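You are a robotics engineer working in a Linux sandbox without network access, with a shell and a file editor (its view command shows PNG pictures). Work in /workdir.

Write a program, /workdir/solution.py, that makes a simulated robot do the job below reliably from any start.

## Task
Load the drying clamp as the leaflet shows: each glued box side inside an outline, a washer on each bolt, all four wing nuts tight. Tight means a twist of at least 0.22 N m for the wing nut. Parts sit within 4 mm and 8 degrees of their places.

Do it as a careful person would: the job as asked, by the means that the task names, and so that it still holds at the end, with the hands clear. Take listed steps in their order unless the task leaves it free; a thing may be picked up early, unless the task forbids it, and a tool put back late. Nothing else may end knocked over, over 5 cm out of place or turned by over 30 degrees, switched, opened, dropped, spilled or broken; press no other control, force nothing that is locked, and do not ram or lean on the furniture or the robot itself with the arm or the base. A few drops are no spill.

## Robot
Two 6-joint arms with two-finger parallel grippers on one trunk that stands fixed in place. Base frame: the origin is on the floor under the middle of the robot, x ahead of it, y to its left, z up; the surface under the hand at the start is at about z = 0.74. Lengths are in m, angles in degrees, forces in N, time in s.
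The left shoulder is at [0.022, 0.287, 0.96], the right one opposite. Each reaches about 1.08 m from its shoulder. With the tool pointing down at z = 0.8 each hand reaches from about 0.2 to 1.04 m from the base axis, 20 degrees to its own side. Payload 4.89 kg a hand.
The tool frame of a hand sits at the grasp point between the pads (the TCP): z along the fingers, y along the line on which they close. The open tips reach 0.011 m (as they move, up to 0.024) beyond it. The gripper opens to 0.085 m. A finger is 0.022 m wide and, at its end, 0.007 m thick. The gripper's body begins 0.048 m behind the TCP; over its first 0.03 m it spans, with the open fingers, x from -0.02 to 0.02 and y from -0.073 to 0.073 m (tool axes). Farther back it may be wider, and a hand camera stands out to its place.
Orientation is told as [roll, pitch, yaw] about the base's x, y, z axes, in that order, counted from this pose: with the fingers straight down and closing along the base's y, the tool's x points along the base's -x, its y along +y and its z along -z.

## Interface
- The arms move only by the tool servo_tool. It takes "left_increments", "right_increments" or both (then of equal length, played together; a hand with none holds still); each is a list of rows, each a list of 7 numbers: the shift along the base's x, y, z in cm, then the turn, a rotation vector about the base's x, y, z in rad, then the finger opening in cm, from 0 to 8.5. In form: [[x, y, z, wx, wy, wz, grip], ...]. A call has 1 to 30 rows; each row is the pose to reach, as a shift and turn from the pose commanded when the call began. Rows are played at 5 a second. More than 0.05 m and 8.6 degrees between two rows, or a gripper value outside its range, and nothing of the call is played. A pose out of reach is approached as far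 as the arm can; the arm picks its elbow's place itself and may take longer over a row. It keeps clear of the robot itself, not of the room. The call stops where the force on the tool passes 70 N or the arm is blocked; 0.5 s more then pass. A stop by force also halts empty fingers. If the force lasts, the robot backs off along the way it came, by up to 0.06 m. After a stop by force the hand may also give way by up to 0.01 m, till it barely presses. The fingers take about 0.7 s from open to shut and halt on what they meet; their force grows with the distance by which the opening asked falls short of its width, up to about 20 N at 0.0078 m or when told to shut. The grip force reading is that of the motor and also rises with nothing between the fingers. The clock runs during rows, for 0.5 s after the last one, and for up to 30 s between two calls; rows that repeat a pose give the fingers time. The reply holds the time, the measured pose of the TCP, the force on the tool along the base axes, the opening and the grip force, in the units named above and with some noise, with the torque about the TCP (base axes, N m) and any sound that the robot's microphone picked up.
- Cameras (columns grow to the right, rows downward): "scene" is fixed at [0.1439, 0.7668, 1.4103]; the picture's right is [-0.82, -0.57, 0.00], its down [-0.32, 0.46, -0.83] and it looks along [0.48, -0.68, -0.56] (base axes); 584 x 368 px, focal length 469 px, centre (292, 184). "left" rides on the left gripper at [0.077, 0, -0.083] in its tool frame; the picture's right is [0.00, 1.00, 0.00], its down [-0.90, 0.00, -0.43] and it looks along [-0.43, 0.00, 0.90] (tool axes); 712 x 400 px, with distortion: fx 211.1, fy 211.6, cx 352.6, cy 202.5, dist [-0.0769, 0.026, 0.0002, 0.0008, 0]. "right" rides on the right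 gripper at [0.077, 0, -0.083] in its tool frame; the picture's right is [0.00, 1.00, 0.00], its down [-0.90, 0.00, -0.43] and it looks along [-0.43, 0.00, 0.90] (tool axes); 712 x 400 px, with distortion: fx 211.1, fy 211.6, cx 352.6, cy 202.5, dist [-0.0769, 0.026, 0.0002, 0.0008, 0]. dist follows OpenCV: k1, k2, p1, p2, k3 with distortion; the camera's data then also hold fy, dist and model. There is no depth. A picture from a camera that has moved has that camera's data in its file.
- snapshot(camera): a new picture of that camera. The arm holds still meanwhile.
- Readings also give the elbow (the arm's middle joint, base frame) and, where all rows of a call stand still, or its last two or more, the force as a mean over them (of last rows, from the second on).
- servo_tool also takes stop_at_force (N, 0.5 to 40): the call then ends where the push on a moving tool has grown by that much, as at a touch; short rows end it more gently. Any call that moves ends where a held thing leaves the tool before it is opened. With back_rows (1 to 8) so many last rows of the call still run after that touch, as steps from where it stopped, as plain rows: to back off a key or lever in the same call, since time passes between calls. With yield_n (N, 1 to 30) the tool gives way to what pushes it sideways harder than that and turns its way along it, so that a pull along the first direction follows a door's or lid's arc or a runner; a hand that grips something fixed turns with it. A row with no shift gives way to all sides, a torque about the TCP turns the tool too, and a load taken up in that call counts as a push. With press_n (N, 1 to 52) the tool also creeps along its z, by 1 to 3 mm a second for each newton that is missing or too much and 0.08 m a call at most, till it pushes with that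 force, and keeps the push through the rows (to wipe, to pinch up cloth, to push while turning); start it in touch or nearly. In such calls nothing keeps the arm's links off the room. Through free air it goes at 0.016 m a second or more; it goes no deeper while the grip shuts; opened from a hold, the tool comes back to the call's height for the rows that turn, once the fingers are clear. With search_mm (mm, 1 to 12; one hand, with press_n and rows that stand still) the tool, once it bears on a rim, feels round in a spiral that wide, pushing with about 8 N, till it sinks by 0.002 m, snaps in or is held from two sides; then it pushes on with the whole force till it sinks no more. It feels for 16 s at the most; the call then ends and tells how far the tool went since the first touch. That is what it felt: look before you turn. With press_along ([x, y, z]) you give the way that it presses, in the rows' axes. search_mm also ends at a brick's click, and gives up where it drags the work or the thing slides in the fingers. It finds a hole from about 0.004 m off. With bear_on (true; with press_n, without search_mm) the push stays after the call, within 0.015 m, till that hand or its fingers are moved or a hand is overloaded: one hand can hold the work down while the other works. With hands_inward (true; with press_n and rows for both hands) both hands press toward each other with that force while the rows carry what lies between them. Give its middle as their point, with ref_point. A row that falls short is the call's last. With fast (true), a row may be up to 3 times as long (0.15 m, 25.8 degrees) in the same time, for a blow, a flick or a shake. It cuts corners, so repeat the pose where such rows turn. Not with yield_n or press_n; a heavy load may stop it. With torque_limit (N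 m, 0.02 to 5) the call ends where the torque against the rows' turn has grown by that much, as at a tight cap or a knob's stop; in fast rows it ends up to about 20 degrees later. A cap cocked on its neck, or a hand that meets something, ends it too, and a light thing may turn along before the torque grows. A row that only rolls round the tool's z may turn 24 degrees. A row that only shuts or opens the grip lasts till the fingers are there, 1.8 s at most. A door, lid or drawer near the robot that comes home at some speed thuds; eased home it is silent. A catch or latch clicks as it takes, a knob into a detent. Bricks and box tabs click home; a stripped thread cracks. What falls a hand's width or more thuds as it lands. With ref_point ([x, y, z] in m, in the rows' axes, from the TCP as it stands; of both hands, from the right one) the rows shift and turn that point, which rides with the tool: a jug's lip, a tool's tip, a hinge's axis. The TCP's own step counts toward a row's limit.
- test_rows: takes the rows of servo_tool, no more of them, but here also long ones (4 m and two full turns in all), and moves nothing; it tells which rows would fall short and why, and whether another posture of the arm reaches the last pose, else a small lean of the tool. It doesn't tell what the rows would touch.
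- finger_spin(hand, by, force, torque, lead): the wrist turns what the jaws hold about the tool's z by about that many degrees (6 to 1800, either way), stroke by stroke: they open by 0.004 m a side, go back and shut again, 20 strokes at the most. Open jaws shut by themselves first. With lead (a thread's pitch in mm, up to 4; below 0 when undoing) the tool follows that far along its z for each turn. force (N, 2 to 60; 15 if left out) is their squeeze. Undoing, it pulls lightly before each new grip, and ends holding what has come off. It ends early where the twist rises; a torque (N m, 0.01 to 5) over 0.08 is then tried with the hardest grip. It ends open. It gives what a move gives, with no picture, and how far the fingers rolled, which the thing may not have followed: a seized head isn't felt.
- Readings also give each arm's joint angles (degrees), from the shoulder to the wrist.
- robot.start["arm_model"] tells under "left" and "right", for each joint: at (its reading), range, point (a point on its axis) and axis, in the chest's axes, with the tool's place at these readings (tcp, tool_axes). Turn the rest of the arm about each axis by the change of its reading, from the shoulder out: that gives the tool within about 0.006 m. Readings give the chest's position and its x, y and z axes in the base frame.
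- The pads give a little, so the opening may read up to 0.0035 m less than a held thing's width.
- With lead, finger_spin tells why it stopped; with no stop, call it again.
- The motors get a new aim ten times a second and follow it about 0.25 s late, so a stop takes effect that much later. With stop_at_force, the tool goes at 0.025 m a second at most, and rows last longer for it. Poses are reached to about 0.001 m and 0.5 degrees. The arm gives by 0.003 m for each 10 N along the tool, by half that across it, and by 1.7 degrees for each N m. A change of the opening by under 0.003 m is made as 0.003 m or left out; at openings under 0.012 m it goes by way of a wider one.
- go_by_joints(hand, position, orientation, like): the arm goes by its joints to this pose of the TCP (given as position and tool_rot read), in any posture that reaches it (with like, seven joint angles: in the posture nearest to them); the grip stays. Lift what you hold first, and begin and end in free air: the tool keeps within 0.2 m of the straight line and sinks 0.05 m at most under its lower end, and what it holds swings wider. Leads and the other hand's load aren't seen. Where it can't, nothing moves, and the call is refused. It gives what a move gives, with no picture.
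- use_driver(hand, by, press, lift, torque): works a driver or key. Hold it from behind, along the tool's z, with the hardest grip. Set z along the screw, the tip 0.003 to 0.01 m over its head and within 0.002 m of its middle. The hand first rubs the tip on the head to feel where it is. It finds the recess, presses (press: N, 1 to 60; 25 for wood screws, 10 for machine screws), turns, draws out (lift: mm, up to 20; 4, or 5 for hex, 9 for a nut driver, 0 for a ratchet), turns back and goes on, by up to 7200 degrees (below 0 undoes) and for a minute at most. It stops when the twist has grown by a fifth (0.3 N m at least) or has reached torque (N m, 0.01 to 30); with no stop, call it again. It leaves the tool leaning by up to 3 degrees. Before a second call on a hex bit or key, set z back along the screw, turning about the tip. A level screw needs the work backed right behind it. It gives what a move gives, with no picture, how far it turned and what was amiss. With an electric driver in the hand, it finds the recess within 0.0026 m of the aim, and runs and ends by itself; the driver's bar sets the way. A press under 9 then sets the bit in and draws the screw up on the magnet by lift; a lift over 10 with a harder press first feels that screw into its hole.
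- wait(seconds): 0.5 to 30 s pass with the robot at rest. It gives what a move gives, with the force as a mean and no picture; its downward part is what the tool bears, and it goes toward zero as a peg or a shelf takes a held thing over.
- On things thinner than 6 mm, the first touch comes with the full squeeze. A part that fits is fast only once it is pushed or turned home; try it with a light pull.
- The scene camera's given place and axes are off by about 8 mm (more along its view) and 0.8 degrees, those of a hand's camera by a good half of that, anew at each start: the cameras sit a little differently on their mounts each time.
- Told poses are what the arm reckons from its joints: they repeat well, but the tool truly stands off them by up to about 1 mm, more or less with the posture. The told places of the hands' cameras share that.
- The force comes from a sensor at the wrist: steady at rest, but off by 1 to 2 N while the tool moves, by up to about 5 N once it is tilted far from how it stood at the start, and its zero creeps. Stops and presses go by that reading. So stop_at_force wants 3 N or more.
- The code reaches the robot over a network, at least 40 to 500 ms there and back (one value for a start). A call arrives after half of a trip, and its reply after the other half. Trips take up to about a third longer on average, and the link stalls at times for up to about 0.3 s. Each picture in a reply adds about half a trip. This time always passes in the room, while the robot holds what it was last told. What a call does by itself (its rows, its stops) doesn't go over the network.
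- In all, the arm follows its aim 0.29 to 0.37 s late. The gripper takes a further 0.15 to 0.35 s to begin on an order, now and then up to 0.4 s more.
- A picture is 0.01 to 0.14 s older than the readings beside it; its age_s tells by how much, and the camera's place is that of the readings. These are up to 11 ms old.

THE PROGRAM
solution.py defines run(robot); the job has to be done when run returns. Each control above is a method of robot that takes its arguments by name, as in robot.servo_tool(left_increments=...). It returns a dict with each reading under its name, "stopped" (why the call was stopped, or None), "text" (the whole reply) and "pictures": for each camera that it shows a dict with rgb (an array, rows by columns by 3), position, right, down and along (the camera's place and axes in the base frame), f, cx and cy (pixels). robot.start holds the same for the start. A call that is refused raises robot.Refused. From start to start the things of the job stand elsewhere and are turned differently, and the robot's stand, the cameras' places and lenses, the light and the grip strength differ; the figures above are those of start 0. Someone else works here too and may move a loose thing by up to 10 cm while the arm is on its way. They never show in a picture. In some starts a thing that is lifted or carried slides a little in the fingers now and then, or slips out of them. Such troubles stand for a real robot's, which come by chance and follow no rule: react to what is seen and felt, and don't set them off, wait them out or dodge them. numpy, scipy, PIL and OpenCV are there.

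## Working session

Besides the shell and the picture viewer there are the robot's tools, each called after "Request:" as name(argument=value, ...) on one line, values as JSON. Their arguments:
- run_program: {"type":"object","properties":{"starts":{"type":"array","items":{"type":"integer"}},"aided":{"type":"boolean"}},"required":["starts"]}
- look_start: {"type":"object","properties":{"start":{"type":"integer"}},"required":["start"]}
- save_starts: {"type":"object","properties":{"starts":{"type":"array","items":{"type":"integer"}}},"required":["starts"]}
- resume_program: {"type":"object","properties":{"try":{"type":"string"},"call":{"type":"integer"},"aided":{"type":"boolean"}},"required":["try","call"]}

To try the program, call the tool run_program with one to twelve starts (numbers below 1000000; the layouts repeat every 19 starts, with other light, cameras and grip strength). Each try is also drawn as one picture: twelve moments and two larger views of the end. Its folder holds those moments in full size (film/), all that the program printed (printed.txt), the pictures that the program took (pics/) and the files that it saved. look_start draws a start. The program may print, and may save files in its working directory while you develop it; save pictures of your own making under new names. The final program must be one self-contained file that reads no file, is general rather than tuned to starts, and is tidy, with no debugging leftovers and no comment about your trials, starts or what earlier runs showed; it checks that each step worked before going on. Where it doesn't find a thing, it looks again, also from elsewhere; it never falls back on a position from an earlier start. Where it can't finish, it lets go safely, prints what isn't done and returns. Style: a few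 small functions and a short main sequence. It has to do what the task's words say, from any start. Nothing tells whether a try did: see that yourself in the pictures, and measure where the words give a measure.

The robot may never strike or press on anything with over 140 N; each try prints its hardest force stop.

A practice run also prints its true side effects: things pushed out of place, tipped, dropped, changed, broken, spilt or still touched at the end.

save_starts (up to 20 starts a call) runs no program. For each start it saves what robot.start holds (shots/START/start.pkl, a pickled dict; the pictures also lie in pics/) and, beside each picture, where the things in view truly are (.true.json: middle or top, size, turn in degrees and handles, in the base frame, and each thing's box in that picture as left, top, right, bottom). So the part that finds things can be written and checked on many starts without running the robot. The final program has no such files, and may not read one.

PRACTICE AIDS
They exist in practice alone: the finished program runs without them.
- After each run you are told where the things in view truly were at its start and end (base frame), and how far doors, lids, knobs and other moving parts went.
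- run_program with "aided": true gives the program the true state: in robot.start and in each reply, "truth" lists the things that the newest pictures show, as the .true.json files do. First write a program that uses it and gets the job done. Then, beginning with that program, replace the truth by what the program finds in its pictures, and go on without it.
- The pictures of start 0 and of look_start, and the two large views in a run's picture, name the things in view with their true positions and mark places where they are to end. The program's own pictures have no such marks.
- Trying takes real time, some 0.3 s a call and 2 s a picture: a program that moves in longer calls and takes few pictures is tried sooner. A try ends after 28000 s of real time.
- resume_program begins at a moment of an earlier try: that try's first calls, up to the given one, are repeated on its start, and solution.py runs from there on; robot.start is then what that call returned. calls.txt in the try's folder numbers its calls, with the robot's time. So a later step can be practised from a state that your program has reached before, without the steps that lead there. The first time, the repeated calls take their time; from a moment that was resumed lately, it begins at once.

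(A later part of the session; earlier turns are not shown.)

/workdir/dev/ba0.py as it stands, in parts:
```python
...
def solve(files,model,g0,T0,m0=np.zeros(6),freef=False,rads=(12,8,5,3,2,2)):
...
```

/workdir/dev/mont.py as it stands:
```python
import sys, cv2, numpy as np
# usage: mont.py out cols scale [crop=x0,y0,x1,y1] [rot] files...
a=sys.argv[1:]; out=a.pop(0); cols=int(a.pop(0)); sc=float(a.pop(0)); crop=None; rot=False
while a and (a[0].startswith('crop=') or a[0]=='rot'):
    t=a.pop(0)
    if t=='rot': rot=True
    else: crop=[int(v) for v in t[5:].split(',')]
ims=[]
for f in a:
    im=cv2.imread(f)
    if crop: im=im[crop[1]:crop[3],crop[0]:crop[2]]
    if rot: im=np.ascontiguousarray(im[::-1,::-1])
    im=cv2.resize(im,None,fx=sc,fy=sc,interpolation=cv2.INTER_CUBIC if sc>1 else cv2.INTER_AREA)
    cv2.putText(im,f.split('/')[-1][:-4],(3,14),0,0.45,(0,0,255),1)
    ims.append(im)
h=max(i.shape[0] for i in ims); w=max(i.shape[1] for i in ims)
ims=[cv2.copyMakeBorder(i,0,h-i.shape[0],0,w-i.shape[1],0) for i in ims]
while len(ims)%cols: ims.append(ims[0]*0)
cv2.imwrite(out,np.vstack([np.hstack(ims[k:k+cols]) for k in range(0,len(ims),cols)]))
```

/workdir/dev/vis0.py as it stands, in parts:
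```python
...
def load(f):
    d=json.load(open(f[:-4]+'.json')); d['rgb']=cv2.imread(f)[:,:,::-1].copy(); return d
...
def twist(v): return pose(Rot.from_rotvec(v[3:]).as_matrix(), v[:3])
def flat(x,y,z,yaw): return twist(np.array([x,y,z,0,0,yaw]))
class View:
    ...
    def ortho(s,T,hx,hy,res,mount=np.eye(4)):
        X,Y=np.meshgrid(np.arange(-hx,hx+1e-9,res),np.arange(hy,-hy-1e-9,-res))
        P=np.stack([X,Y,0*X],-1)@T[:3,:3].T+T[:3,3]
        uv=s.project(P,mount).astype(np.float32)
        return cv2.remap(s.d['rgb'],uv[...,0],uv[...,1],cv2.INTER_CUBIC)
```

```bash
cd /workdir
cat > dev/p1_head.py <<'EOF'
"""Load the drying clamp: three layers of box sides and cauls, battens, washers and wing nuts.

Lengths are in metres and angles in radians; a pose is a 4 x 4 matrix in the robot's base frame.
"""
from dataclasses import dataclass

import cv2
import numpy as np
from scipy.ndimage import gaussian_filter1d, map_coordinates
from scipy.optimize import least_squares
from scipy.spatial.transform import Rotation

DEG = np.pi / 180
DOWN = np.diag([-1.0, 1.0, -1.0, 1.0])  # the tool pointing straight down
CAMERA_IN_TOOL = np.array([0.077, 0.0, -0.083])


class Failed(Exception):
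    """The job can't go on; the message tells why."""


# ---------------------------------------------------------------- poses

def shift(x=0.0, y=0.0, z=0.0):
    pose = np.eye(4)
    pose[:3, 3] = x, y, z
    return pose


def turn(x=0.0, y=0.0, z=0.0):
    pose = np.eye(4)
    pose[:3, :3] = Rotation.from_rotvec([x, y, z]).as_matrix()
    return pose


def nudge(six):
    return shift(*six[:3]) @ turn(*six[3:])


def level(x, y, z, yaw=0.0):
    return shift(x, y, z) @ turn(z=yaw)


def carry(pose, points):
    return np.asarray(points) @ pose[:3, :3].T + pose[:3, 3]


def heading(pose):
    return np.arctan2(pose[1, 0], pose[0, 0])


def rotation_between(a, b):
    return Rotation.from_matrix(b[:3, :3] @ a[:3, :3].T).as_rotvec()


def distance(a, b):
    return np.linalg.norm(a[:2, 3] - b[:2, 3])


def wrap(angle, period=2 * np.pi):
    return (angle + period / 2) % period - period / 2


def unit(vectors):
    return vectors / (np.linalg.norm(vectors, axis=-1, keepdims=True) + 1e-12)


def tip_reach(opening):
    """How far the finger tips stand beyond the TCP at this opening."""
    return np.sqrt(0.05715 ** 2 - (opening / 2 - 0.005) ** 2) - 0.0318


EOF
cat > dev/p2_arm.py <<'EOF'
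# ---------------------------------------------------------------- moving an arm

class Arm:
    """One arm with its gripper and hand camera."""

    def __init__(self, robot, side):
        self.robot, self.side = robot, side
        self.outward = 1 if side == "left" else -1
        self.mount = np.eye(4)  # the camera's true pose in its told frame
        self.clamp = None  # the clamp base's pose as this arm reckons it
        self.read(robot.start)
        self.aim = self.pose.copy()
        self.opening = min(self.width, 0.085)

    def read(self, reply):
        angles = reply[self.side + "_tool_rot"]
        self.pose = shift(*reply[self.side + "_position"])
        self.pose[:3, :3] = Rotation.from_euler("xyz", angles, degrees=True).as_matrix() @ DOWN[:3, :3]
        self.width = reply[self.side + "_width"]
        self.force = np.array(reply[self.side + "_ft_force"])
        self.torque = np.array(reply[self.side + "_ft_torque"])
        return reply

    def posture(self, pose):
        """The arm's stretch, its pan angle and its last joint's angle with the tool at this pose."""
        wrist = pose[:3, 3] - 0.242 * pose[:3, 2] - [0.06, 0.42 * self.outward, 0.96]
        pan = np.arctan2(wrist[1], wrist[0]) + self.outward * np.arcsin(min(1, 0.133 / np.hypot(*wrist[:2])))
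        ahead, across = np.array([np.cos(pan), np.sin(pan), 0]), np.array([-np.sin(pan), np.cos(pan), 0])
        link = unit(np.cross(pose[:3, 2], across))
        wrist = wrist - 0.1 * link
        roll = np.arctan2(-link @ pose[:3, 1], -link @ pose[:3, 0])
        return np.hypot(wrist @ ahead, wrist[2]), pan, roll

    def reaches(self, pose, stretch=0.808):
        length, _, roll = self.posture(pose)
        return length < stretch and abs(roll) < 172 * DEG

    def lean_and_yaw(self, pose):
        """An orientation as a lean and a yaw, the yaw counted as the wrist's range has it."""
        axis = np.cross([0, 0, -1], pose[:3, 2])
        lean = unit(axis) * np.arctan2(np.linalg.norm(axis), -pose[2, 2])
        _, pan, roll = self.posture(pose)
        yaw = heading(turn(*-lean) @ pose @ DOWN)
        return np.r_[lean[:2], pan + roll + wrap(yaw - pan - roll)]

    def play(self, poses, **options):
        """Sends poses as rows; returns why the call was stopped, or None."""
        rows = [[*(100 * (p[:3, 3] - self.aim[:3, 3])), *rotation_between(self.aim, p), 100 * self.opening]
                for p in poses]
        reply = self.read(self.robot.servo_tool(**{self.side + "_increments": np.array(rows).tolist()}, **options))
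        self.aim = poses[-1].copy()
        astray = (np.linalg.norm(self.pose[:3, 3] - self.aim[:3, 3]) > 0.0015
                  or np.linalg.norm(rotation_between(self.pose, self.aim)) > 0.5 * DEG)
        if astray or reply["stopped"]:
            self.aim = self.pose.copy()
        return reply["stopped"]

    def go(self, goal, step=0.04, hold=0, **options):
        """Moves in a straight line; returns why it was stopped, or None."""
        start = np.r_[self.aim[:3, 3], self.lean_and_yaw(self.aim)]
        way = np.r_[goal[:3, 3], self.lean_and_yaw(goal)] - start
        swing = np.linalg.norm(way[3:5]) + abs(way[5])
        count = int(max(np.linalg.norm(way[:3]) / step, swing / (8 * DEG))) + 1
        path = [start + way * k / count for k in range(1, count + 1)]
        path = [shift(*s[:3]) @ turn(s[3], s[4]) @ turn(z=s[5]) @ DOWN for s in path] + [goal] * hold
        for first in range(0, len(path), 21):
            stopped = self.play(path[first:first + 21], **options)
            if stopped:
                return stopped
        return None

    def settle(self, goal, tolerance=0.0003):
        """Goes to a pose and takes up the joints' slack by the readings."""
        self.go(goal, hold=1)
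        for _ in range(4):
            if distance(self.pose, goal) < tolerance and np.linalg.norm(rotation_between(self.pose, goal)) < 0.25 * DEG:
                break
            self.aim = self.pose.copy()
            self.play([goal] * 2)

    def grip(self, opening):
        self.opening = opening
        self.play([self.aim] * 4)

    def feel(self, goal, force=3.0, step=0.004):
        """Moves slowly until the goal or a touch; returns whether it touched."""
        return self.go(goal, step, stop_at_force=force) is not None


EOF
cat > dev/build.sh <<'EOF'
#!/bin/bash
# usage: build.sh [extra files appended]
cd /workdir/dev; cat p[0-9]*.py > core.py; cat core.py "$@" > ../solution.py; python3 -m py_compile ../solution.py
EOF
chmod +x dev/build.sh
cat > dev/e1.py <<'EOF'
def show(a, tag):
    e = Rotation.from_matrix((a.pose @ DOWN)[:3, :3]).as_euler('xyz', degrees=True)
    print(tag, a.pose[:3, 3].round(4), e.round(1), 'w', a.width, 'f', a.force, 't', a.torque, 'post', np.round(np.array(a.posture(a.pose))*[1,1/DEG,1/DEG],3))
def tool(x, y, z, yaw=0, pitch=0): return level(x, y, z, yaw*DEG) @ turn(y=pitch*DEG) @ DOWN
def run(robot):
    L = Arm(robot, 'left')
    snap = lambda: robot.snapshot(camera='left')
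    show(L, 'start')
    ax = np.array([np.cos(26*DEG), np.sin(26*DEG), 0])
    g = np.array([0.575, 0.215, 0.754]) + ax*0.004
    p = g + ax*0.003; p[2] = 0.746+0.0015+tip_reach(0.038)
    T = tool(*p, 26-180)
    L.opening = 0.052
    L.go(shift(z=.1) @ T); L.go(shift(z=.02) @ T); L.go(T, hold=1); show(L, 'down'); L.grip(0); show(L, 'grip')
    L.go(shift(z=.06) @ T)
    gl = carry(np.linalg.inv(T), g)
    L.go(tool(.42, .2, .85, 70)); show(L, 'over')
    T2 = tool(.42, .2, .74+.0165, 70, 68) @ shift(*-gl)
    L.go(shift(z=.02) @ T2, hold=1); show(L, 'tilted'); snap(); robot.snapshot(camera='scene')
    print(L.feel(shift(z=-.003) @ T2, step=.002), T2[:3, 3]); show(L, 'touch')
    L.grip(.055); snap()
    L.go(shift(z=.06) @ L.aim); L.go(tool(.45, .2, .80), hold=1); snap()
    L.go(tool(.47, .2, .79, 0, 20), hold=1); snap()
    L.go(tool(.42, .25, .79, 90, 20), hold=1); snap()
    L.go(tool(.42, .15, .79, -90, 20), hold=1); snap(); show(L, 'end')
EOF
dev/build.sh e1.py
```

```text
(no output)
```

Request:
run_program(starts=[0])

```text
start 0: the program ran to its end; ended at 43 s after 23 calls; force stops 0; side effects: none; picture: runs/007_start0/film.png
truly, at the start (base frame, m): drying clamp base middle [0.678, 0.011, 0.788], turned -180.0 degrees; glued box side middle [0.655, -0.161, 0.752], turned -10.0 degrees; glued box side middle [0.575, -0.361, 0.752], turned -157.0 degrees; white caul middle [0.797, 0.398, 0.754], turned 33.0 degrees; glued box side middle [0.651, -0.278, 0.752], turned -90.0 degrees; glued box side middle [0.556, -0.278, 0.752], turned -90.0 degrees; white caul middle [0.603, 0.34, 0.754], turned -90.0 degrees; glued box side middle [0.666, -0.385, 0.752], turned 88.0 degrees; glued box side middle [0.499, -0.437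, 0.749], turned 2.0 degrees; white caul middle [0.771, -0.22, 0.754], turned -90.0 degrees; beech batten middle [0.763, 0.22, 0.755], turned -90.0 degrees; beech batten middle [0.763, 0.164, 0.755], turned -90.0 degrees; washer middle [0.748, -0.34, 0.755], turned -90.0 degrees; washer middle [0.748, -0.392, 0.755], turned -90.0 degrees; washer middle [0.803, -0.34, 0.755], turned -90.0 degrees; washer middle [0.803, -0.392, 0.755], turned -90.0 degrees
truly, at the end (base frame, m): drying clamp base middle [0.678, 0.011, 0.788], turned -180.0 degrees; glued box side middle [0.655, -0.161, 0.752], turned -10.0 degrees; glued box side middle [0.575, -0.361, 0.752], turned -157.0 degrees; white caul middle [0.797, 0.398, 0.754], turned 33.0 degrees; glued box side middle [0.651, -0.278, 0.752], turned -90.0 degrees; glued box side middle [0.556, -0.278, 0.752], turned -90.0 degrees; white caul middle [0.603, 0.34, 0.754], turned -90.0 degrees; glued box side middle [0.666, -0.385, 0.752], turned 88.0 degrees; glued box side middle [0.499, -0.437, 0.749], turned 2.0 degrees; white caul middle [0.771, -0.22, 0.754], turned -90.0 degrees; beech batten middle [0.763, 0.22, 0.755], turned -90.0 degrees; beech batten middle [0.763, 0.164, 0.755], turned -90.0 degrees; washer middle [0.748, -0.34, 0.755], turned -90.0 degrees; washer middle [0.748, -0.392, 0.755], turned -90.0 degrees; washer middle [0.803, -0.34, 0.755], turned -90.0 degrees; washer middle [0.803, -0.392, 0.755], turned -90.0 degrees
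start [0.6538 0.112  1.012 ] [0.  0.  0.1] w 0.0851 f [0. 0. 0.] t [0. 0. 0.] post [  0.629 -15.947  16.047]
down [0.5817 0.2182 0.7717] [   0.    -0.3 -153.9] w 0.0525 f [0.4 0.2 0.1] t [-0.05  0.09  0.01] post [   0.448   -7.319 -146.582]
grip [0.5818 0.2179 0.7708] [   0.    -0.3 -153.9] w 0.0388 f [0.3 0.3 0.2] t [-0.04  0.05  0.  ] post [   0.448   -7.349 -146.552]
over [0.4206 0.1996 0.8503] [ 0.2  0.  69.9] w 0.0388 f [ 0.6  0.1 -0.2] t [-0.02  0.12  0.  ] post [  0.33  -13.105  83.005]
tilted [0.4255 0.2139 0.7861] [-0.5 68.  69.5] w 0.0388 f [ 0.8 -0.2  1.8] t [ 0.16 -0.1   0.08] post [ 0.367 18.129 25.342]
True [0.42504106 0.2138502  0.76569058]
touch [0.4254 0.2136 0.7653] [-0.5 67.9 69.5] w 0.0388 f [ 1.  -1.   1.6] t [ 0.15 -0.07  0.  ] post [ 0.367 18.078 25.478]
end [0.4203 0.1502 0.7895] [  0.1  20.  -90. ] w 0.0556 f [-0.1  1.2 -0.6] t [-0.1   0.05 -0.05] post [  0.394 -29.105 -59.383]
```

```bash
cd /workdir; P=runs/007_start0; cat $P/calls.txt | tail -3; python3 dev/mont.py v/a.png 4 2 crop=240,110,470,290 $(ls $P/pics/*left.png | tail -n +2 | head -6)
```

```text
21 41.0 s servo_tool
22 43.3 s servo_tool
23 43.3 s snapshot
```

View /workdir/v/a.png

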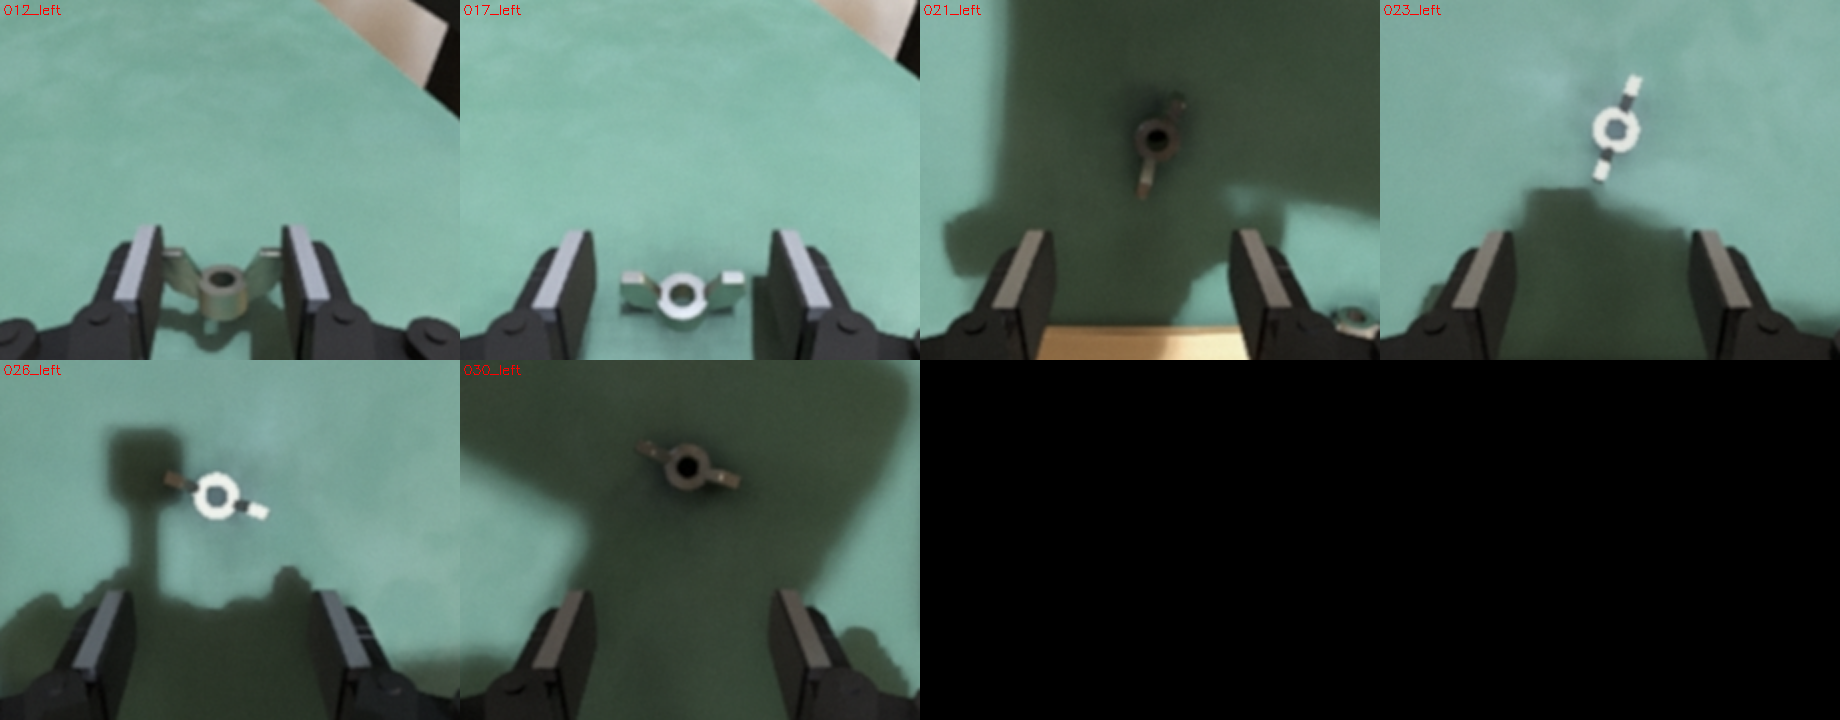

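```bash
cd /workdir/dev
python3 -c "
from vis0 import *
m=twist(np.r_[np.array([0.68,3.61,-7.75])*1e-3,np.radians([0.201,0.295,0.067])])
for f in ('023','026'):
    v=View(load('../runs/007_start0/pics/%s_left.png'%f)); o=v.ortho(flat(.42,.2,.7505,0),.03,.03,.0001,m)
    b=(o[...,0]>200).astype(np.uint8); n,l,s,c=cv2.connectedComponentsWithStats(b)
    for i in range(1,n): print(f,s[i],(.42-.03+(s[i,0]+s[i,2]/2)*1e-4).round(4),(.23-(s[i,1]+s[i,3]/2)*1e-4).round(4))
"
```

```text
023 [ 136  178   62   51 2135] 0.4067 0.2096
023 [  248   182   149   158 11185] 0.4222 0.2039
023 [ 437  291   59   47 1878] 0.4366 0.1986
026 [ 141  185   65   49 2175] 0.4074 0.209
026 [  246   185   153   159 11947] 0.4222 0.2036
```

```bash
cd /workdir; cat > dev/e2.py <<'EOF'
def show(a, tag):
    e = Rotation.from_matrix((a.pose @ DOWN)[:3, :3]).as_euler('xyz', degrees=True)
    print(tag, a.pose[:3, 3].round(4), e.round(1), 'w', a.width, 'f', a.force, 't', a.torque)
def tool(x, y, z, yaw=0, pitch=0): return level(x, y, z, yaw*DEG) @ turn(y=pitch*DEG) @ DOWN
def extra(r): return [l for l in r['text'].split('\n') if not l.startswith(('left_', 'right_', 'chest', 'left j'))], r['stopped']
def run(robot):
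    L = Arm(robot, 'left')
    snap = lambda: robot.snapshot(camera='left')
    h = 0.003 + tip_reach(0.016)
    T = tool(.4222, .2038, .74+h, -20)
    L.opening = 0.03
    L.go(shift(z=.04) @ T); L.settle(T); snap(); L.grip(0); show(L, 'grip'); snap()
    L.go(tool(.4222, .2038, .89, -20))
    B = tool(.6300, .0609, .837+h, 120)
    L.go(shift(z=.03) @ B); L.settle(shift(z=.004) @ B); show(L, 'hover'); snap()
    print(L.feel(shift(z=-.008) @ B, step=.001), B[2, 3]); show(L, 'touch'); snap()
    for k in range(4):
        g = L.aim @ turn(z=60*DEG)
        s = L.go(g, press_n=4); show(L, 'turn'); print(s)
    snap()
    print(L.feel(shift(z=.004) @ L.aim, force=4, step=.001)); show(L, 'pull')
    r = L.read(robot.finger_spin(hand='left', by=720, lead=1.25, torque=0.3)); show(L, 'spin'); print(extra(r)); snap()
    r = L.read(robot.finger_spin(hand='left', by=1800, lead=1.25, torque=0.3)); show(L, 'spin'); print(extra(r)); snap()
    L.aim = L.pose.copy(); L.opening = 0.04
    L.go(shift(z=.03) @ L.aim); snap()
EOF
dev/build.sh e2.py
```

```text
(no output)
```

Request:
resume_program(try="007_start0", call=22)

```text
start 0: the program ran to its end; ended at 207 s after 31 calls; force stops 0; side effects: none; picture: runs/008_start0/film.png
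truly, at the start (base frame, m): drying clamp base middle [0.678, 0.011, 0.788], turned -180.0 degrees; glued box side middle [0.655, -0.161, 0.752], turned -10.0 degrees; glued box side middle [0.575, -0.361, 0.752], turned -157.0 degrees; white caul middle [0.797, 0.398, 0.754], turned 33.0 degrees; glued box side middle [0.651, -0.278, 0.752], turned -90.0 degrees; glued box side middle [0.556, -0.278, 0.752], turned -90.0 degrees; white caul middle [0.603, 0.34, 0.754], turned -90.0 degrees; glued box side middle [0.666, -0.385, 0.752], turned 88.0 degrees; glued box side middle [0.499, -0.437, 0.749], turned 2.0 degrees; white caul middle [0.771, -0.22, 0.754], turned -90.0 degrees; beech batten middle [0.763, 0.22, 0.755], turned -90.0 degrees; beech batten middle [0.763, 0.164, 0.755], turned -90.0 degrees; washer middle [0.748, -0.34, 0.755], turned -90.0 degrees; washer middle [0.748, -0.392, 0.755], turned -90.0 degrees; washer middle [0.803, -0.34, 0.755], turned -90.0 degrees; washer middle [0.803, -0.392, 0.755], turned -90.0 degrees
truly, at the end (base frame, m): drying clamp base middle [0.678, 0.011, 0.788], turned -180.0 degrees; glued box side middle [0.655, -0.161, 0.752], turned -10.0 degrees; glued box side middle [0.575, -0.361, 0.752], turned -157.0 degrees; white caul middle [0.797, 0.398, 0.754], turned 33.0 degrees; glued box side middle [0.651, -0.278, 0.752], turned -90.0 degrees; glued box side middle [0.556, -0.278, 0.752], turned -90.0 degrees; white caul middle [0.603, 0.34, 0.754], turned -90.0 degrees; glued box side middle [0.666, -0.385, 0.752], turned 88.0 degrees; glued box side middle [0.499, -0.437, 0.749], turned 2.0 degrees; white caul middle [0.771, -0.22, 0.754], turned -90.0 degrees; beech batten middle [0.763, 0.22, 0.755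], turned -90.0 degrees; beech batten middle [0.763, 0.164, 0.755], turned -90.0 degrees; washer middle [0.748, -0.34, 0.755], turned -90.0 degrees; washer middle [0.748, -0.392, 0.755], turned -90.0 degrees; washer middle [0.803, -0.34, 0.755], turned -90.0 degrees; washer middle [0.803, -0.392, 0.755], turned -90.0 degrees
grip [0.4223 0.204  0.7682] [ -0.   -0.1 -20.2] w 0.015 f [ 0.3  0.5 -0.3] t [-0.08  0.07  0.  ]
hover [0.6302 0.0613 0.8695] [-1.000e-01  2.000e-01  1.199e+02] w 0.015 f [-0.2 -0.1 -0.5] t [ 0.   -0.01  0.  ]
True 0.8652712055243272
touch [0.6305 0.0607 0.8652] [-1.000e-01  2.000e-01  1.199e+02] w 0.015 f [-0.1  0.1  0.6] t [-0.02  0.01 -0.02]
turn [0.6299 0.0615 0.8626] [ 0.  0. 60.] w 0.015 f [-1.4  2.6 -0.6] t [0.03 0.04 0.06]
None
turn [0.6297 0.0619 0.8623] [ 0.  -0.2 -0.2] w 0.015 f [-4.   4.6  4.5] t [0.   0.04 0.03]
None
turn [0.6298 0.0621 0.8621] [  0.    0.2 -60.3] w 0.015 f [-5.2  5.6  5.5] t [0.1  0.05 0.05]
None
turn [0.63   0.062  0.8617] [ 0.000e+00  1.000e-01 -1.199e+02] w 0.015 f [-0.8  4.6  2.1] t [0.08 0.02 0.03]
None
True
pull [0.6301 0.062  0.8617] [-1.0e-01  2.0e-01 -1.2e+02] w 0.015 f [-2.1  3.5  0. ] t [-0.03  0.01  0.02]
spin [0.6301 0.0616 0.86  ] [  -0.5    0.3 -121.3] w 0.0441 f [-0.2  0.3 -0.4] t [-0.04  0.    0.01]
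(['clock: 143.2', 'fingers rolled: 720.0', 'strokes: 7'], None)
spin [0.6297 0.0619 0.8595] [-1.000e-01  4.000e-01 -1.715e+02] w 0.0248 f [ 0.   0.4 -0.5] t [-0.06  0.02  0.  ]
(['clock: 205.5', 'fingers rolled: 950.0', 'strokes: 6'], None)
```

```bash
cd /workdir; P=runs/008_start0; tail -32 $P/calls.txt | tr '\n' ';'; python3 dev/mont.py v/a.png 4 2 crop=240,150,470,330 $(ls $P/pics/*left.png | tail -n 8)
```

```text
22 43.3 s servo_tool;23 46.4 s servo_tool;24 47.6 s servo_tool;25 48.7 s servo_tool;26 49.8 s servo_tool;27 50.8 s servo_tool;28 51.9 s servo_tool;29 52.0 s snapshot;30 53.9 s servo_tool;31 53.9 s snapshot;32 55.4 s servo_tool;33 59.7 s servo_tool;34 60.8 s servo_tool;35 61.8 s servo_tool;36 62.9 s servo_tool;37 64.0 s servo_tool;38 65.0 s servo_tool;39 65.1 s snapshot;40 67.4 s servo_tool;41 67.4 s snapshot;42 69.7 s servo_tool;43 72.0 s servo_tool;44 74.2 s servo_tool;45 76.5 s servo_tool;46 76.5 s snapshot;47 78.3 s servo_tool;48 143.2 s finger_spin;49 143.2 s snapshot;50 205.5 s finger_spin;51 205.6 s snapshot;52 207.1 s servo_tool;53 207.2 s snapshot;
```

View /workdir/v/a.png

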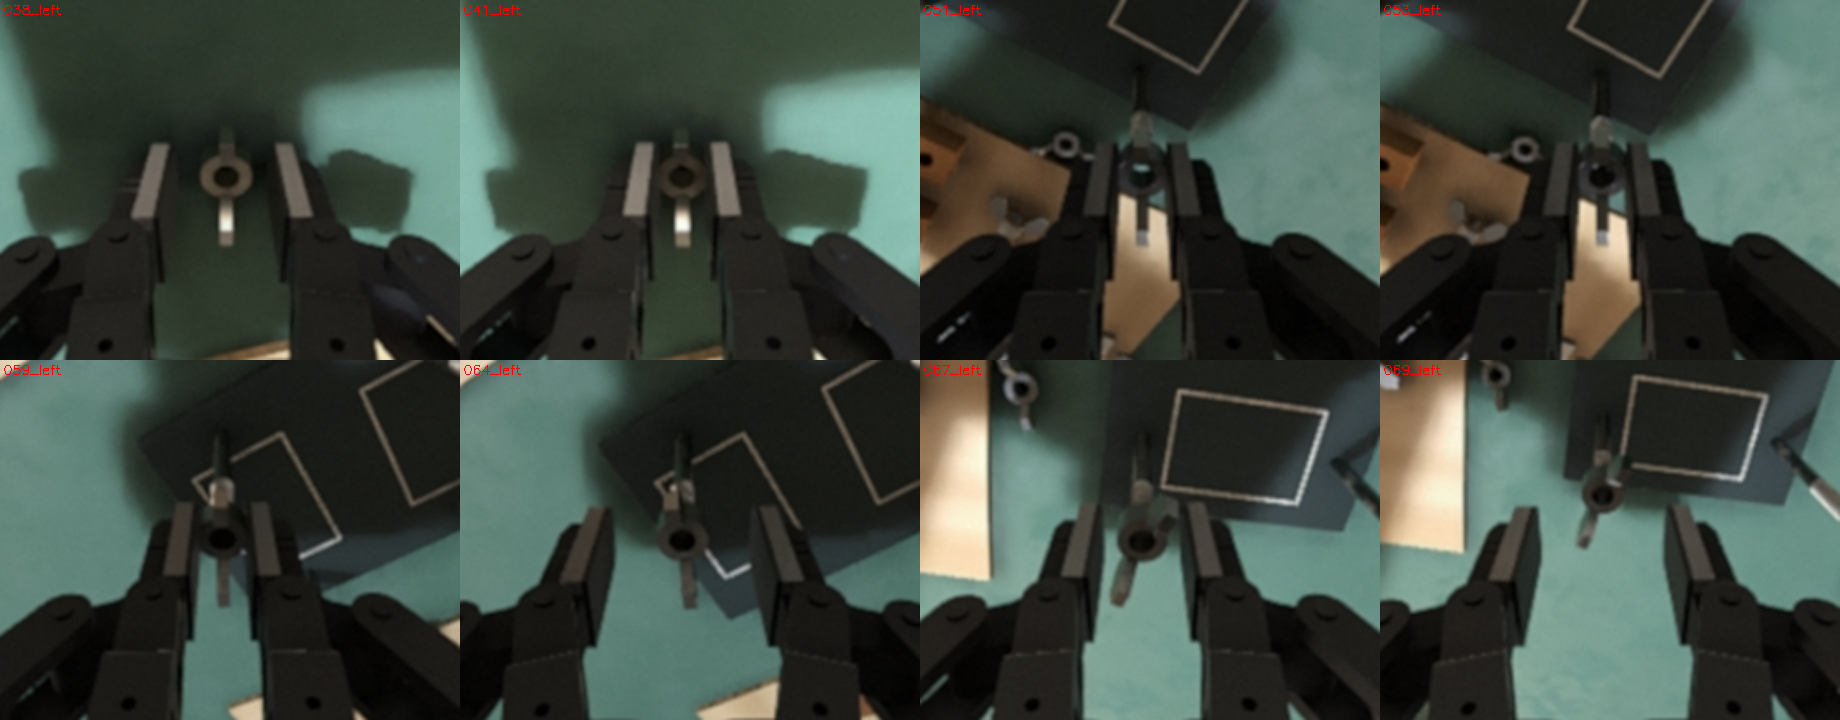

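```bash
cd /workdir
cat > dev/p3_shapes.py <<'EOF'
# ---------------------------------------------------------------- shapes

STEP, DARK_LINE, BRIGHT_LINE = 0, 1, -1


def rectangle(half_x, half_y, x=0.0, y=0.0):
    return np.array([[1, 1], [-1, 1], [-1, -1], [1, -1]]) * [half_x, half_y] + [x, y]


def circle(radius, x=0.0, y=0.0):
    angles = np.arange(16) * np.pi / 8
    return 1.01 * radius * np.c_[np.cos(angles), np.sin(angles)] + [x, y]


def edge_samples(start, end, face_a, face_b, spacing, look=STEP, rounded=False):
    """Rows of: a point on the edge, its direction, the two faces' normals, its look, its roundness."""
    count = max(1, round(np.linalg.norm(end - start) / spacing))
    return [[*(start + (end - start) * (k + 0.5) / count), *unit(end - start), *face_a, *face_b, look, rounded]
            for k in range(count)]


def marking(outline, z, look, spacing):
    """The edge samples of a line or a hole's rim on a top face."""
    corners, up = np.c_[outline, np.full(len(outline), z)], [0, 0, 1]
    return [row for a, b in zip(corners, np.roll(corners, -1, 0)) for row in edge_samples(a, b, up, up, spacing, look)]


class Prism:
    """A convex, anticlockwise outline drawn out from z = low to z = high, set at a pose."""

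    def __init__(self, outline, low, high, pose=np.eye(4)):
        outline = np.asarray(outline)
        sides = np.roll(outline, -1, 0) - outline
        normals = np.vstack([unit(np.c_[sides[:, 1], -sides[:, 0], 0 * sides[:, 0]]), [0, 0, 1], [0, 0, -1]])
        self.bottom, self.top = (carry(pose, np.c_[outline, np.full(len(outline), z)]) for z in (low, high))
        self.normals = normals @ pose[:3, :3].T
        self.offsets = (self.normals * np.vstack([self.top, self.top[0], self.bottom[0]])).sum(1)

    def edges(self, spacing):
        rows, walls = [], self.normals[:-2]
        for k, wall in enumerate(walls):
            after = (k + 1) % len(walls)
            rows += edge_samples(self.top[k], self.top[after], wall, self.normals[-2], spacing)
            rows += edge_samples(self.bottom[k], self.bottom[after], wall, self.normals[-1], spacing)
            rows += edge_samples(self.bottom[k], self.top[k], wall, walls[k - 1], spacing,
                                 rounded=wall @ walls[k - 1] > 0.7)
        return rows

    def gap(self, points):
        """About how far points lie outside; below zero inside."""
        return (points @ self.normals.T - self.offsets).max(-1)

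    def hides(self, eye, points, margin):
        """Which of the points the prism, grown by the margin, hides from the eye."""
        rate = (points - eye) @ self.normals.T + 1e-12
        crossing = (self.offsets + margin - self.normals @ eye) / rate
        enter = np.where(rate < 0, crossing, 0).max(1)
        return enter < np.minimum(np.where(rate > 0, crossing, 1).min(1), 1)


class Shape:
    """A rigid thing: prisms, and markings on their top faces."""

    def __init__(self, prisms, spacing, markings=()):
        self.prisms = prisms
        self.samples = np.array([row for prism in prisms for row in prism.edges(spacing)]
                                + [row for mark in markings for row in marking(*mark, spacing)])
        self.points = self.samples[:, :3]

    def gap(self, points):
        return np.min([prism.gap(points) for prism in self.prisms], 0)

    def hides(self, eye, points, margin):
        return np.any([prism.hides(eye, points, margin) for prism in self.prisms], 0)

    def seen_from(self, eye):
        """The edge samples that an eye sees, both in the shape's own frame."""
        rays = unit(eye - self.points)
        a, b = ((rays * self.samples[:, k:k + 3]).sum(1) > 0 for k in (6, 9))
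        samples = self.samples[np.where(self.samples[:, 13] > 0, a ^ b, a | b)]
        return samples[~self.hides(eye, samples[:, :3], -0.0003)]


@lru_cache(None)
def gripper_shape(millimetres):
    """The gripper with its camera at an opening, in the tool's frame."""
    half, tip = millimetres / 2000, tip_reach(millimetres / 1000)
    sideways = turn(*np.full(3, 2 * np.pi / 3 / np.sqrt(3)))  # outlines in y and z, drawn out along x
    outlines = [
        ([(half, tip - 0.04), (half + 0.0075, tip - 0.04), (half + 0.0075, tip), (half, tip)], 0.011),
        ([(half + 0.004, tip - 0.05), (half + 0.017, tip - 0.05), (half + 0.013, tip - 0.022),
          (half + 0.004, tip - 0.015)], 0.011),
        ([(0.006, -0.085), (0.055 + half / 2.5, -0.085), (0.056 + half / 2.5, -0.055), (half + 0.030, tip - 0.046),
          (half + 0.002, tip - 0.037)], 0.020)]
    prisms = [Prism(outline, -width, width, turn(z=angle) @ sideways)
              for outline, width in outlines for angle in (0, np.pi)]
    prisms += [Prism(circle(0.04), -0.30, -0.062), Prism(rectangle(0.03, 0.016, 0.07), -0.13, -0.072)]
    return Shape(prisms, 0.01)


BASE_HEIGHT, BOLT_LENGTH = 0.012, 0.085
SIDE_HEIGHT, CAUL_HEIGHT, BATTEN_HEIGHT, WASHER_HEIGHT = 0.012, 0.005, 0.018, 0.002
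BOLTS = rectangle(0.048, 0.051)
OUTLINES = [rectangle(0.026, 0.037, x) for x in (0.048, -0.048)]
WING = np.array([(0.0065, 0.0025), (0.0155, 0.0070), (0.0195, 0.0130), (0.0195, 0.0160), (0.0175, 0.0208),
                 (0.0125, 0.0208), (0.0065, 0.0100)])

# The base's frame lies in its top face; every other part's frame lies in its underside.
BASE_SHAPE = Shape([Prism(rectangle(0.09, 0.07), -BASE_HEIGHT, 0)]
                   + [Prism(circle(0.004, *bolt), 0, BOLT_LENGTH) for bolt in BOLTS],
                   0.007, [(outline, 0, BRIGHT_LINE) for outline in OUTLINES])
SIDE_SHAPE = Shape([Prism(rectangle(0.024, 0.035), 0, SIDE_HEIGHT)], 0.004)
CAUL_SHAPE = Shape([Prism(rectangle(0.078, 0.064), 0, CAUL_HEIGHT), Prism(rectangle(0.006, 0.028), CAUL_HEIGHT, 0.017)],
                   0.006, [(outline, CAUL_HEIGHT, DARK_LINE) for outline in OUTLINES]
                   + [(circle(0.0047, *bolt), CAUL_HEIGHT, STEP) for bolt in BOLTS])
BATTEN_SHAPE = Shape([Prism(rectangle(0.013, 0.066), 0, BATTEN_HEIGHT)], 0.005,
                     [(circle(0.0047, 0, y), BATTEN_HEIGHT, STEP) for y in (0.051, -0.051)])
WASHER_SHAPE = Shape([Prism(circle(0.012), 0, WASHER_HEIGHT)], 0.002, [(circle(0.0045), WASHER_HEIGHT, STEP)])
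NUT_SHAPE = Shape([Prism(circle(0.008), 0, 0.010)]
                  + [Prism(WING, -0.0025, 0.0025, turn(z=angle) @ turn(x=np.pi / 2)) for angle in (np.pi / 2, -np.pi / 2)],
                  0.002, [(circle(0.0037), 0.010, STEP)])


EOF
sed -i 's/^from dataclasses import dataclass$/from dataclasses import dataclass\nfrom functools import lru_cache/' dev/p1_head.py
cat > dev/p4_view.py <<'EOF'
# ---------------------------------------------------------------- fitting shapes to pictures

class View:
    """A hand camera's picture, with the hand's pose and opening when it was taken."""

    def __init__(self, picture, mount, tool, opening):
        axes = np.column_stack([picture["right"], picture["down"], picture["along"]])
        self.told = shift(*picture["position"])
        self.told[:3, :3] = Rotation.from_matrix(axes).as_matrix()
        self.camera, self.tool = self.told @ mount, tool
        self.gripper = gripper_shape(round(1000 * min(opening, 0.085)))
        self.focal = np.array([picture["f"], picture.get("fy", picture["f"])])
        self.centre = np.array([picture["cx"], picture["cy"]])
        self.lens = picture.get("dist", np.zeros(5))
        self.rgb = np.asarray(picture["rgb"], np.float32)
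        self.tones = self.rgb @ np.float32([[1 / 3, 1.5, 0.6], [1 / 3, -1.5, 0.6], [1 / 3, 0, -1.2]])

    def project(self, points, camera=None):
        local = carry(np.linalg.inv(self.camera if camera is None else camera), points)
        x, y = np.moveaxis(local[..., :2] / np.maximum(local[..., 2:], 1e-3), -1, 0)
        k1, k2, p1, p2, k3 = self.lens
        square = x * x + y * y
        radial = 1 + square * (k1 + square * (k2 + square * k3))
        return np.stack([x * radial + 2 * p1 * x * y + p2 * (square + 2 * x * x),
                         y * radial + 2 * p2 * x * y + p1 * (square + 2 * y * y)], -1) * self.focal + self.centre

    def shows(self, points, screens=()):
        """Which points are in the picture, not behind the fingers or a screen (a shape with its pose)."""
        pixels = self.project(points)
        inside = np.all((pixels > 4) & (pixels < np.array(self.rgb.shape[1::-1]) - 5), -1)
        inside &= unit(points - self.camera[:3, 3]) @ self.camera[:3, 2] > 0.45
        to_tool = np.linalg.inv(self.tool)
        eye, local = carry(to_tool, self.camera[:3, 3]), carry(to_tool, points[inside])
        inside[inside] = ~np.any([prism.hides(eye, local, 0.0008) for prism in self.gripper.prisms[:-1]], 0)
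        for shape, pose in screens:
            to_shape = np.linalg.inv(pose)
            inside &= ~shape.hides(carry(to_shape, self.camera[:3, 3]), carry(to_shape, points), 0.001)
        return inside

    def colour(self, points, screens=()):
        """The median colour at those of the points that show, or None."""
        pixels = self.project(points[self.shows(points, screens)]).round().astype(int)
        return np.median(self.rgb[pixels[:, 1], pixels[:, 0]], 0) if len(pixels) else None


class Probe:
    """How strongly a picture shows each edge of a shape, at offsets across the edge's expected place."""

    def __init__(self, view, shape, pose, reach, screens):
        samples = shape.seen_from(carry(np.linalg.inv(pose), view.camera[:3, 3]))
        self.expected = len(samples)
        samples = samples[view.shows(carry(pose, samples[:, :3]), screens)]
        self.view, self.points, look = view, samples[:, :3], samples[:, 12:13]
        self.pixels = view.project(carry(pose, self.points))
        along = unit(view.project(carry(pose, self.points + 1e-4 * samples[:, 3:6])) - self.pixels)
        self.across = along[:, ::-1] * [1, -1]
        self.slopes = np.stack([self.offsets(pose @ nudge(step)) / 1e-4 for step in 1e-4 * np.eye(6)], 1)

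        self.reach, steps = reach, np.arange(-reach - 3, reach + 3.1, 0.5)
        grid = (self.pixels[:, None, None] + steps[:, None, None] * self.across[:, None, None]
                + np.array([-1.2, 0, 1.2])[:, None] * along[:, None, None])
        profile = np.stack([map_coordinates(view.tones[..., k], [grid[..., 1], grid[..., 0]], order=1, mode="nearest")
                            for k in range(3)], -1).mean(2)
        step = np.linalg.norm(gaussian_filter1d(profile, 1.5, axis=1, order=1), axis=2) * 2
        line = np.maximum(look * gaussian_filter1d(profile[..., 0], 2.0, axis=1, order=2), 0) * 8
        self.contrast = np.where(look == STEP, step, line)[:, 6:-6]
        floor = 3 + 0.04 * gaussian_filter1d(profile[..., 0], 4, axis=1)[:, 6:-6]
        self.strength = self.contrast ** 2 / (self.contrast ** 2 + floor ** 2)
        self.strength *= (self.contrast / (maximum_filter1d(self.contrast, 7, axis=1) + 1e-6)) ** 2

    def offsets(self, pose, camera=None):
        return ((self.view.project(carry(pose, self.points), camera) - self.pixels) * self.across).sum(1)

    def peaks(self):
        """Each edge's offset in pixels, and how far it can be trusted."""
        rows, last = np.arange(len(self.points)), self.contrast.shape[1] - 1
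        best = (self.contrast * np.exp(-np.linspace(-0.8, 0.8, last + 1) ** 2)).argmax(1).clip(1, last - 1)
        before, at, after = (self.contrast[rows, best + k] for k in (-1, 0, 1))
        fraction = 0.5 * (before - after) / np.minimum(before - 2 * at + after, -1e-6)
        return (best + fraction.clip(-1.5, 1.5)) / 2 - self.reach, self.strength[rows, best] * (abs(fraction) < 1.5)


@dataclass
class Fit:
    pose: np.ndarray
    support: float  # the share of the edges in view that the pictures bear out
    in_view: float  # the share of the shape's edges that are in view
    probes: list


def departure(guess, pose):
    local = np.linalg.inv(guess) @ pose
    return np.r_[local[:3, 3], Rotation.from_matrix(local[:3, :3]).as_rotvec()]


def search_pose(probes, pose, spread):
    """The pose near this one under which the probed edges are strongest, by ever closer random tries."""
    random = np.random.default_rng(0)
    slopes = np.vstack([probe.slopes for probe in probes])
    strength, reach = np.vstack([probe.strength for probe in probes]), probes[0].reach
    rows, tries = np.arange(len(slopes)), random.normal(size=(1500, 6)) * spread
    for blur in (3.0, 2.2, 1.5, 1.0, 0.7):
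        columns = (2 * (tries @ slopes.T + reach)).round().astype(int).clip(0, 4 * reach)
        score = gaussian_filter1d(strength, blur, axis=1)[rows, columns].mean(1)
        best = tries[np.argsort(0.003 * ((tries / spread) ** 2).sum(1) - score)[:40]]
        pairs = random.integers(40, size=(3, 600))
        tries = np.vstack([best, best[pairs[0] // 2] + 0.6 * (best[pairs[1]] - best[pairs[2]])])
    return pose @ nudge(best[0])


def fit_shape(shape, guess, views, spread, screens=()):
    """Fits a shape's pose to pictures; spread tells how far off the guess may be, in the shape's axes."""
    pose, spread = guess, np.asarray(spread)
    for reach in (14, 2, 2, 2):
        probes = [Probe(view, shape, pose, reach, screens) for view in views]
        if sum(len(probe.points) for probe in probes) < 12:
            return Fit(guess, 0.0, 0.0, [])
        if reach > 2:
            pose = search_pose(probes, pose, spread)
            continue
        offsets, trust = np.hstack([probe.peaks() for probe in probes])
        slopes, change = np.vstack([probe.slopes for probe in probes]), np.zeros(6)
        for _ in range(5):
            weights = 2 * trust / (1 + ((offsets - slopes @ change) / 0.5) ** 2)
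            change = np.linalg.solve(slopes.T * weights @ slopes + np.diag(spread ** -2.0),
                                     slopes.T @ (weights * offsets) - departure(guess, pose) / spread ** 2)
        pose = pose @ nudge(change)
    support = np.mean(trust * np.exp(-(offsets - slopes @ change) ** 2 / 1.5))
    return Fit(pose, support, len(offsets) / sum(probe.expected for probe in probes), probes)


EOF
sed -i 's/import gaussian_filter1d, map_coordinates/import gaussian_filter1d, map_coordinates, maximum_filter1d/' dev/p1_head.py
python3 - <<'EOF'
s=open('/workdir/dev/p2_arm.py').read()
s=s.rstrip('\n')+'''

    def look(self):
        picture = self.robot.snapshot(camera=self.side)["pictures"][self.side]
        return View(picture, self.mount, self.pose, self.width)

    def within_reach(self, pose, pivot):
        """The pose, swung back toward the shoulder about a point as far as the arm's reach asks."""
        pan = self.posture(pose)[1]
        for angle in np.arange(0, 50, 2) * DEG:
            swung = shift(*pivot) @ turn(angle * np.sin(pan), -angle * np.cos(pan)) @ shift(*-pivot) @ pose
            swung[2, 3] = max(swung[2, 3], pose[2, 3])
            if self.posture(swung)[0] < 0.8:
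                break
        roll = self.posture(swung)[2]
        return swung @ turn(z=roll - np.clip(roll, -168 * DEG, 168 * DEG))

    def look_at(self, point, yaw, height):
        """A picture with the point clear of the fingers, the TCP at this height above the floor."""
        ahead = CAMERA_IN_TOOL[0] - 0.16 * (height - CAMERA_IN_TOOL[2] - point[2])
        self.go(self.within_reach(level(*point[:2], height, yaw) @ shift(ahead) @ DOWN, np.array(point)), hold=2)
        return self.look()


'''
open('/workdir/dev/p2_arm.py','w').write(s)
EOF
cat > dev/rec.py <<'EOF'


import pickle as _pk
_log = []
_tag = ['']
_look = Arm.look
def _rec(self):
    r = self.robot.snapshot(camera=self.side)
    pic = r['pictures'][self.side]
    d = {k: v for k, v in pic.items() if k != 'rgb'}
    d['png'] = cv2.imencode('.png', np.ascontiguousarray(pic['rgb']))[1]
    with open('views.pkl', 'ab') as f:
        _pk.dump(dict(pic=d, side=self.side, mount=self.mount, tool=self.pose, width=self.width, tag=_tag[0], truth=r.get('truth'), clamp=self.clamp), f)
    _log.append(1)
    v = View(pic, self.mount, self.pose, self.width); v.n = len(_log) - 1
    return v
Arm.look = _rec
def show(a, tag):
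    e = Rotation.from_matrix((a.pose @ DOWN)[:3, :3]).as_euler('xyz', degrees=True)
    print(tag, a.pose[:3, 3].round(4), e.round(1), 'w', a.width, 'f', a.force, 't', a.torque)
def tool(x, y, z, yaw=0, pitch=0): return level(x, y, z, yaw*DEG) @ turn(y=pitch*DEG) @ DOWN
EOF
cat > dev/e3.py <<'EOF'
def run(robot):
    L, R = Arm(robot, 'left'), Arm(robot, 'right')
    b = [t for t in robot.start['truth'] if 'base' in t['name']][0]
    c = np.array([*b['centre'][:2], .752]); yaw = b['yaw']*DEG
    R.go(tool(.4, -.42, 1.0))
    for a in (L, R):
        _tag[0] = 'over'
        a.look_at([.72, 0, .75], 0, 1.0)
        pan = a.posture(level(*c) @ DOWN)[1]
        _tag[0] = 'cal'
        for k in (-135, -45, 45, 135):
            a.look_at(c, pan + k*DEG, .885)
        T = level(*c[:2], .885, pan + wrap(yaw + np.pi/2 - pan, np.pi)) @ DOWN
        a.opening = 0
        a.go(T); a.go(shift(z=-.095) @ T); t = a.feel(shift(z=-.118) @ T, step=.002)
        print('touch', a.side, t, a.pose[2, 3] - tip_reach(0), a.force)
        _tag[0] = 'touch'; a.look()
        a.go(T); a.opening = .085
        _tag[0] = 'survey'
        for dx, dy in ((-.17, .26), (0, .26), (.14, .26)):
            a.look_at(c + [dx, dy*a.outward, 0], 0, .93)
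        _tag[0] = 'close'
        for dx, dy, y, z in (((-.13, .17, 0, .87), (-.06, .17, 100, .87), (-.1, .25, -60, .81)) if a is L else ((.09, -.37, 0, .82), (-.1, -.33, 70, .82))):
            a.look_at(c + [dx, dy, 0], y*DEG, z)
        a.go(shift(z=.1) @ a.aim)
        a.go(tool(.4, .42*a.outward, 1.0))
EOF
dev/build.sh rec.py e3.py
```

```text
(no output)
```

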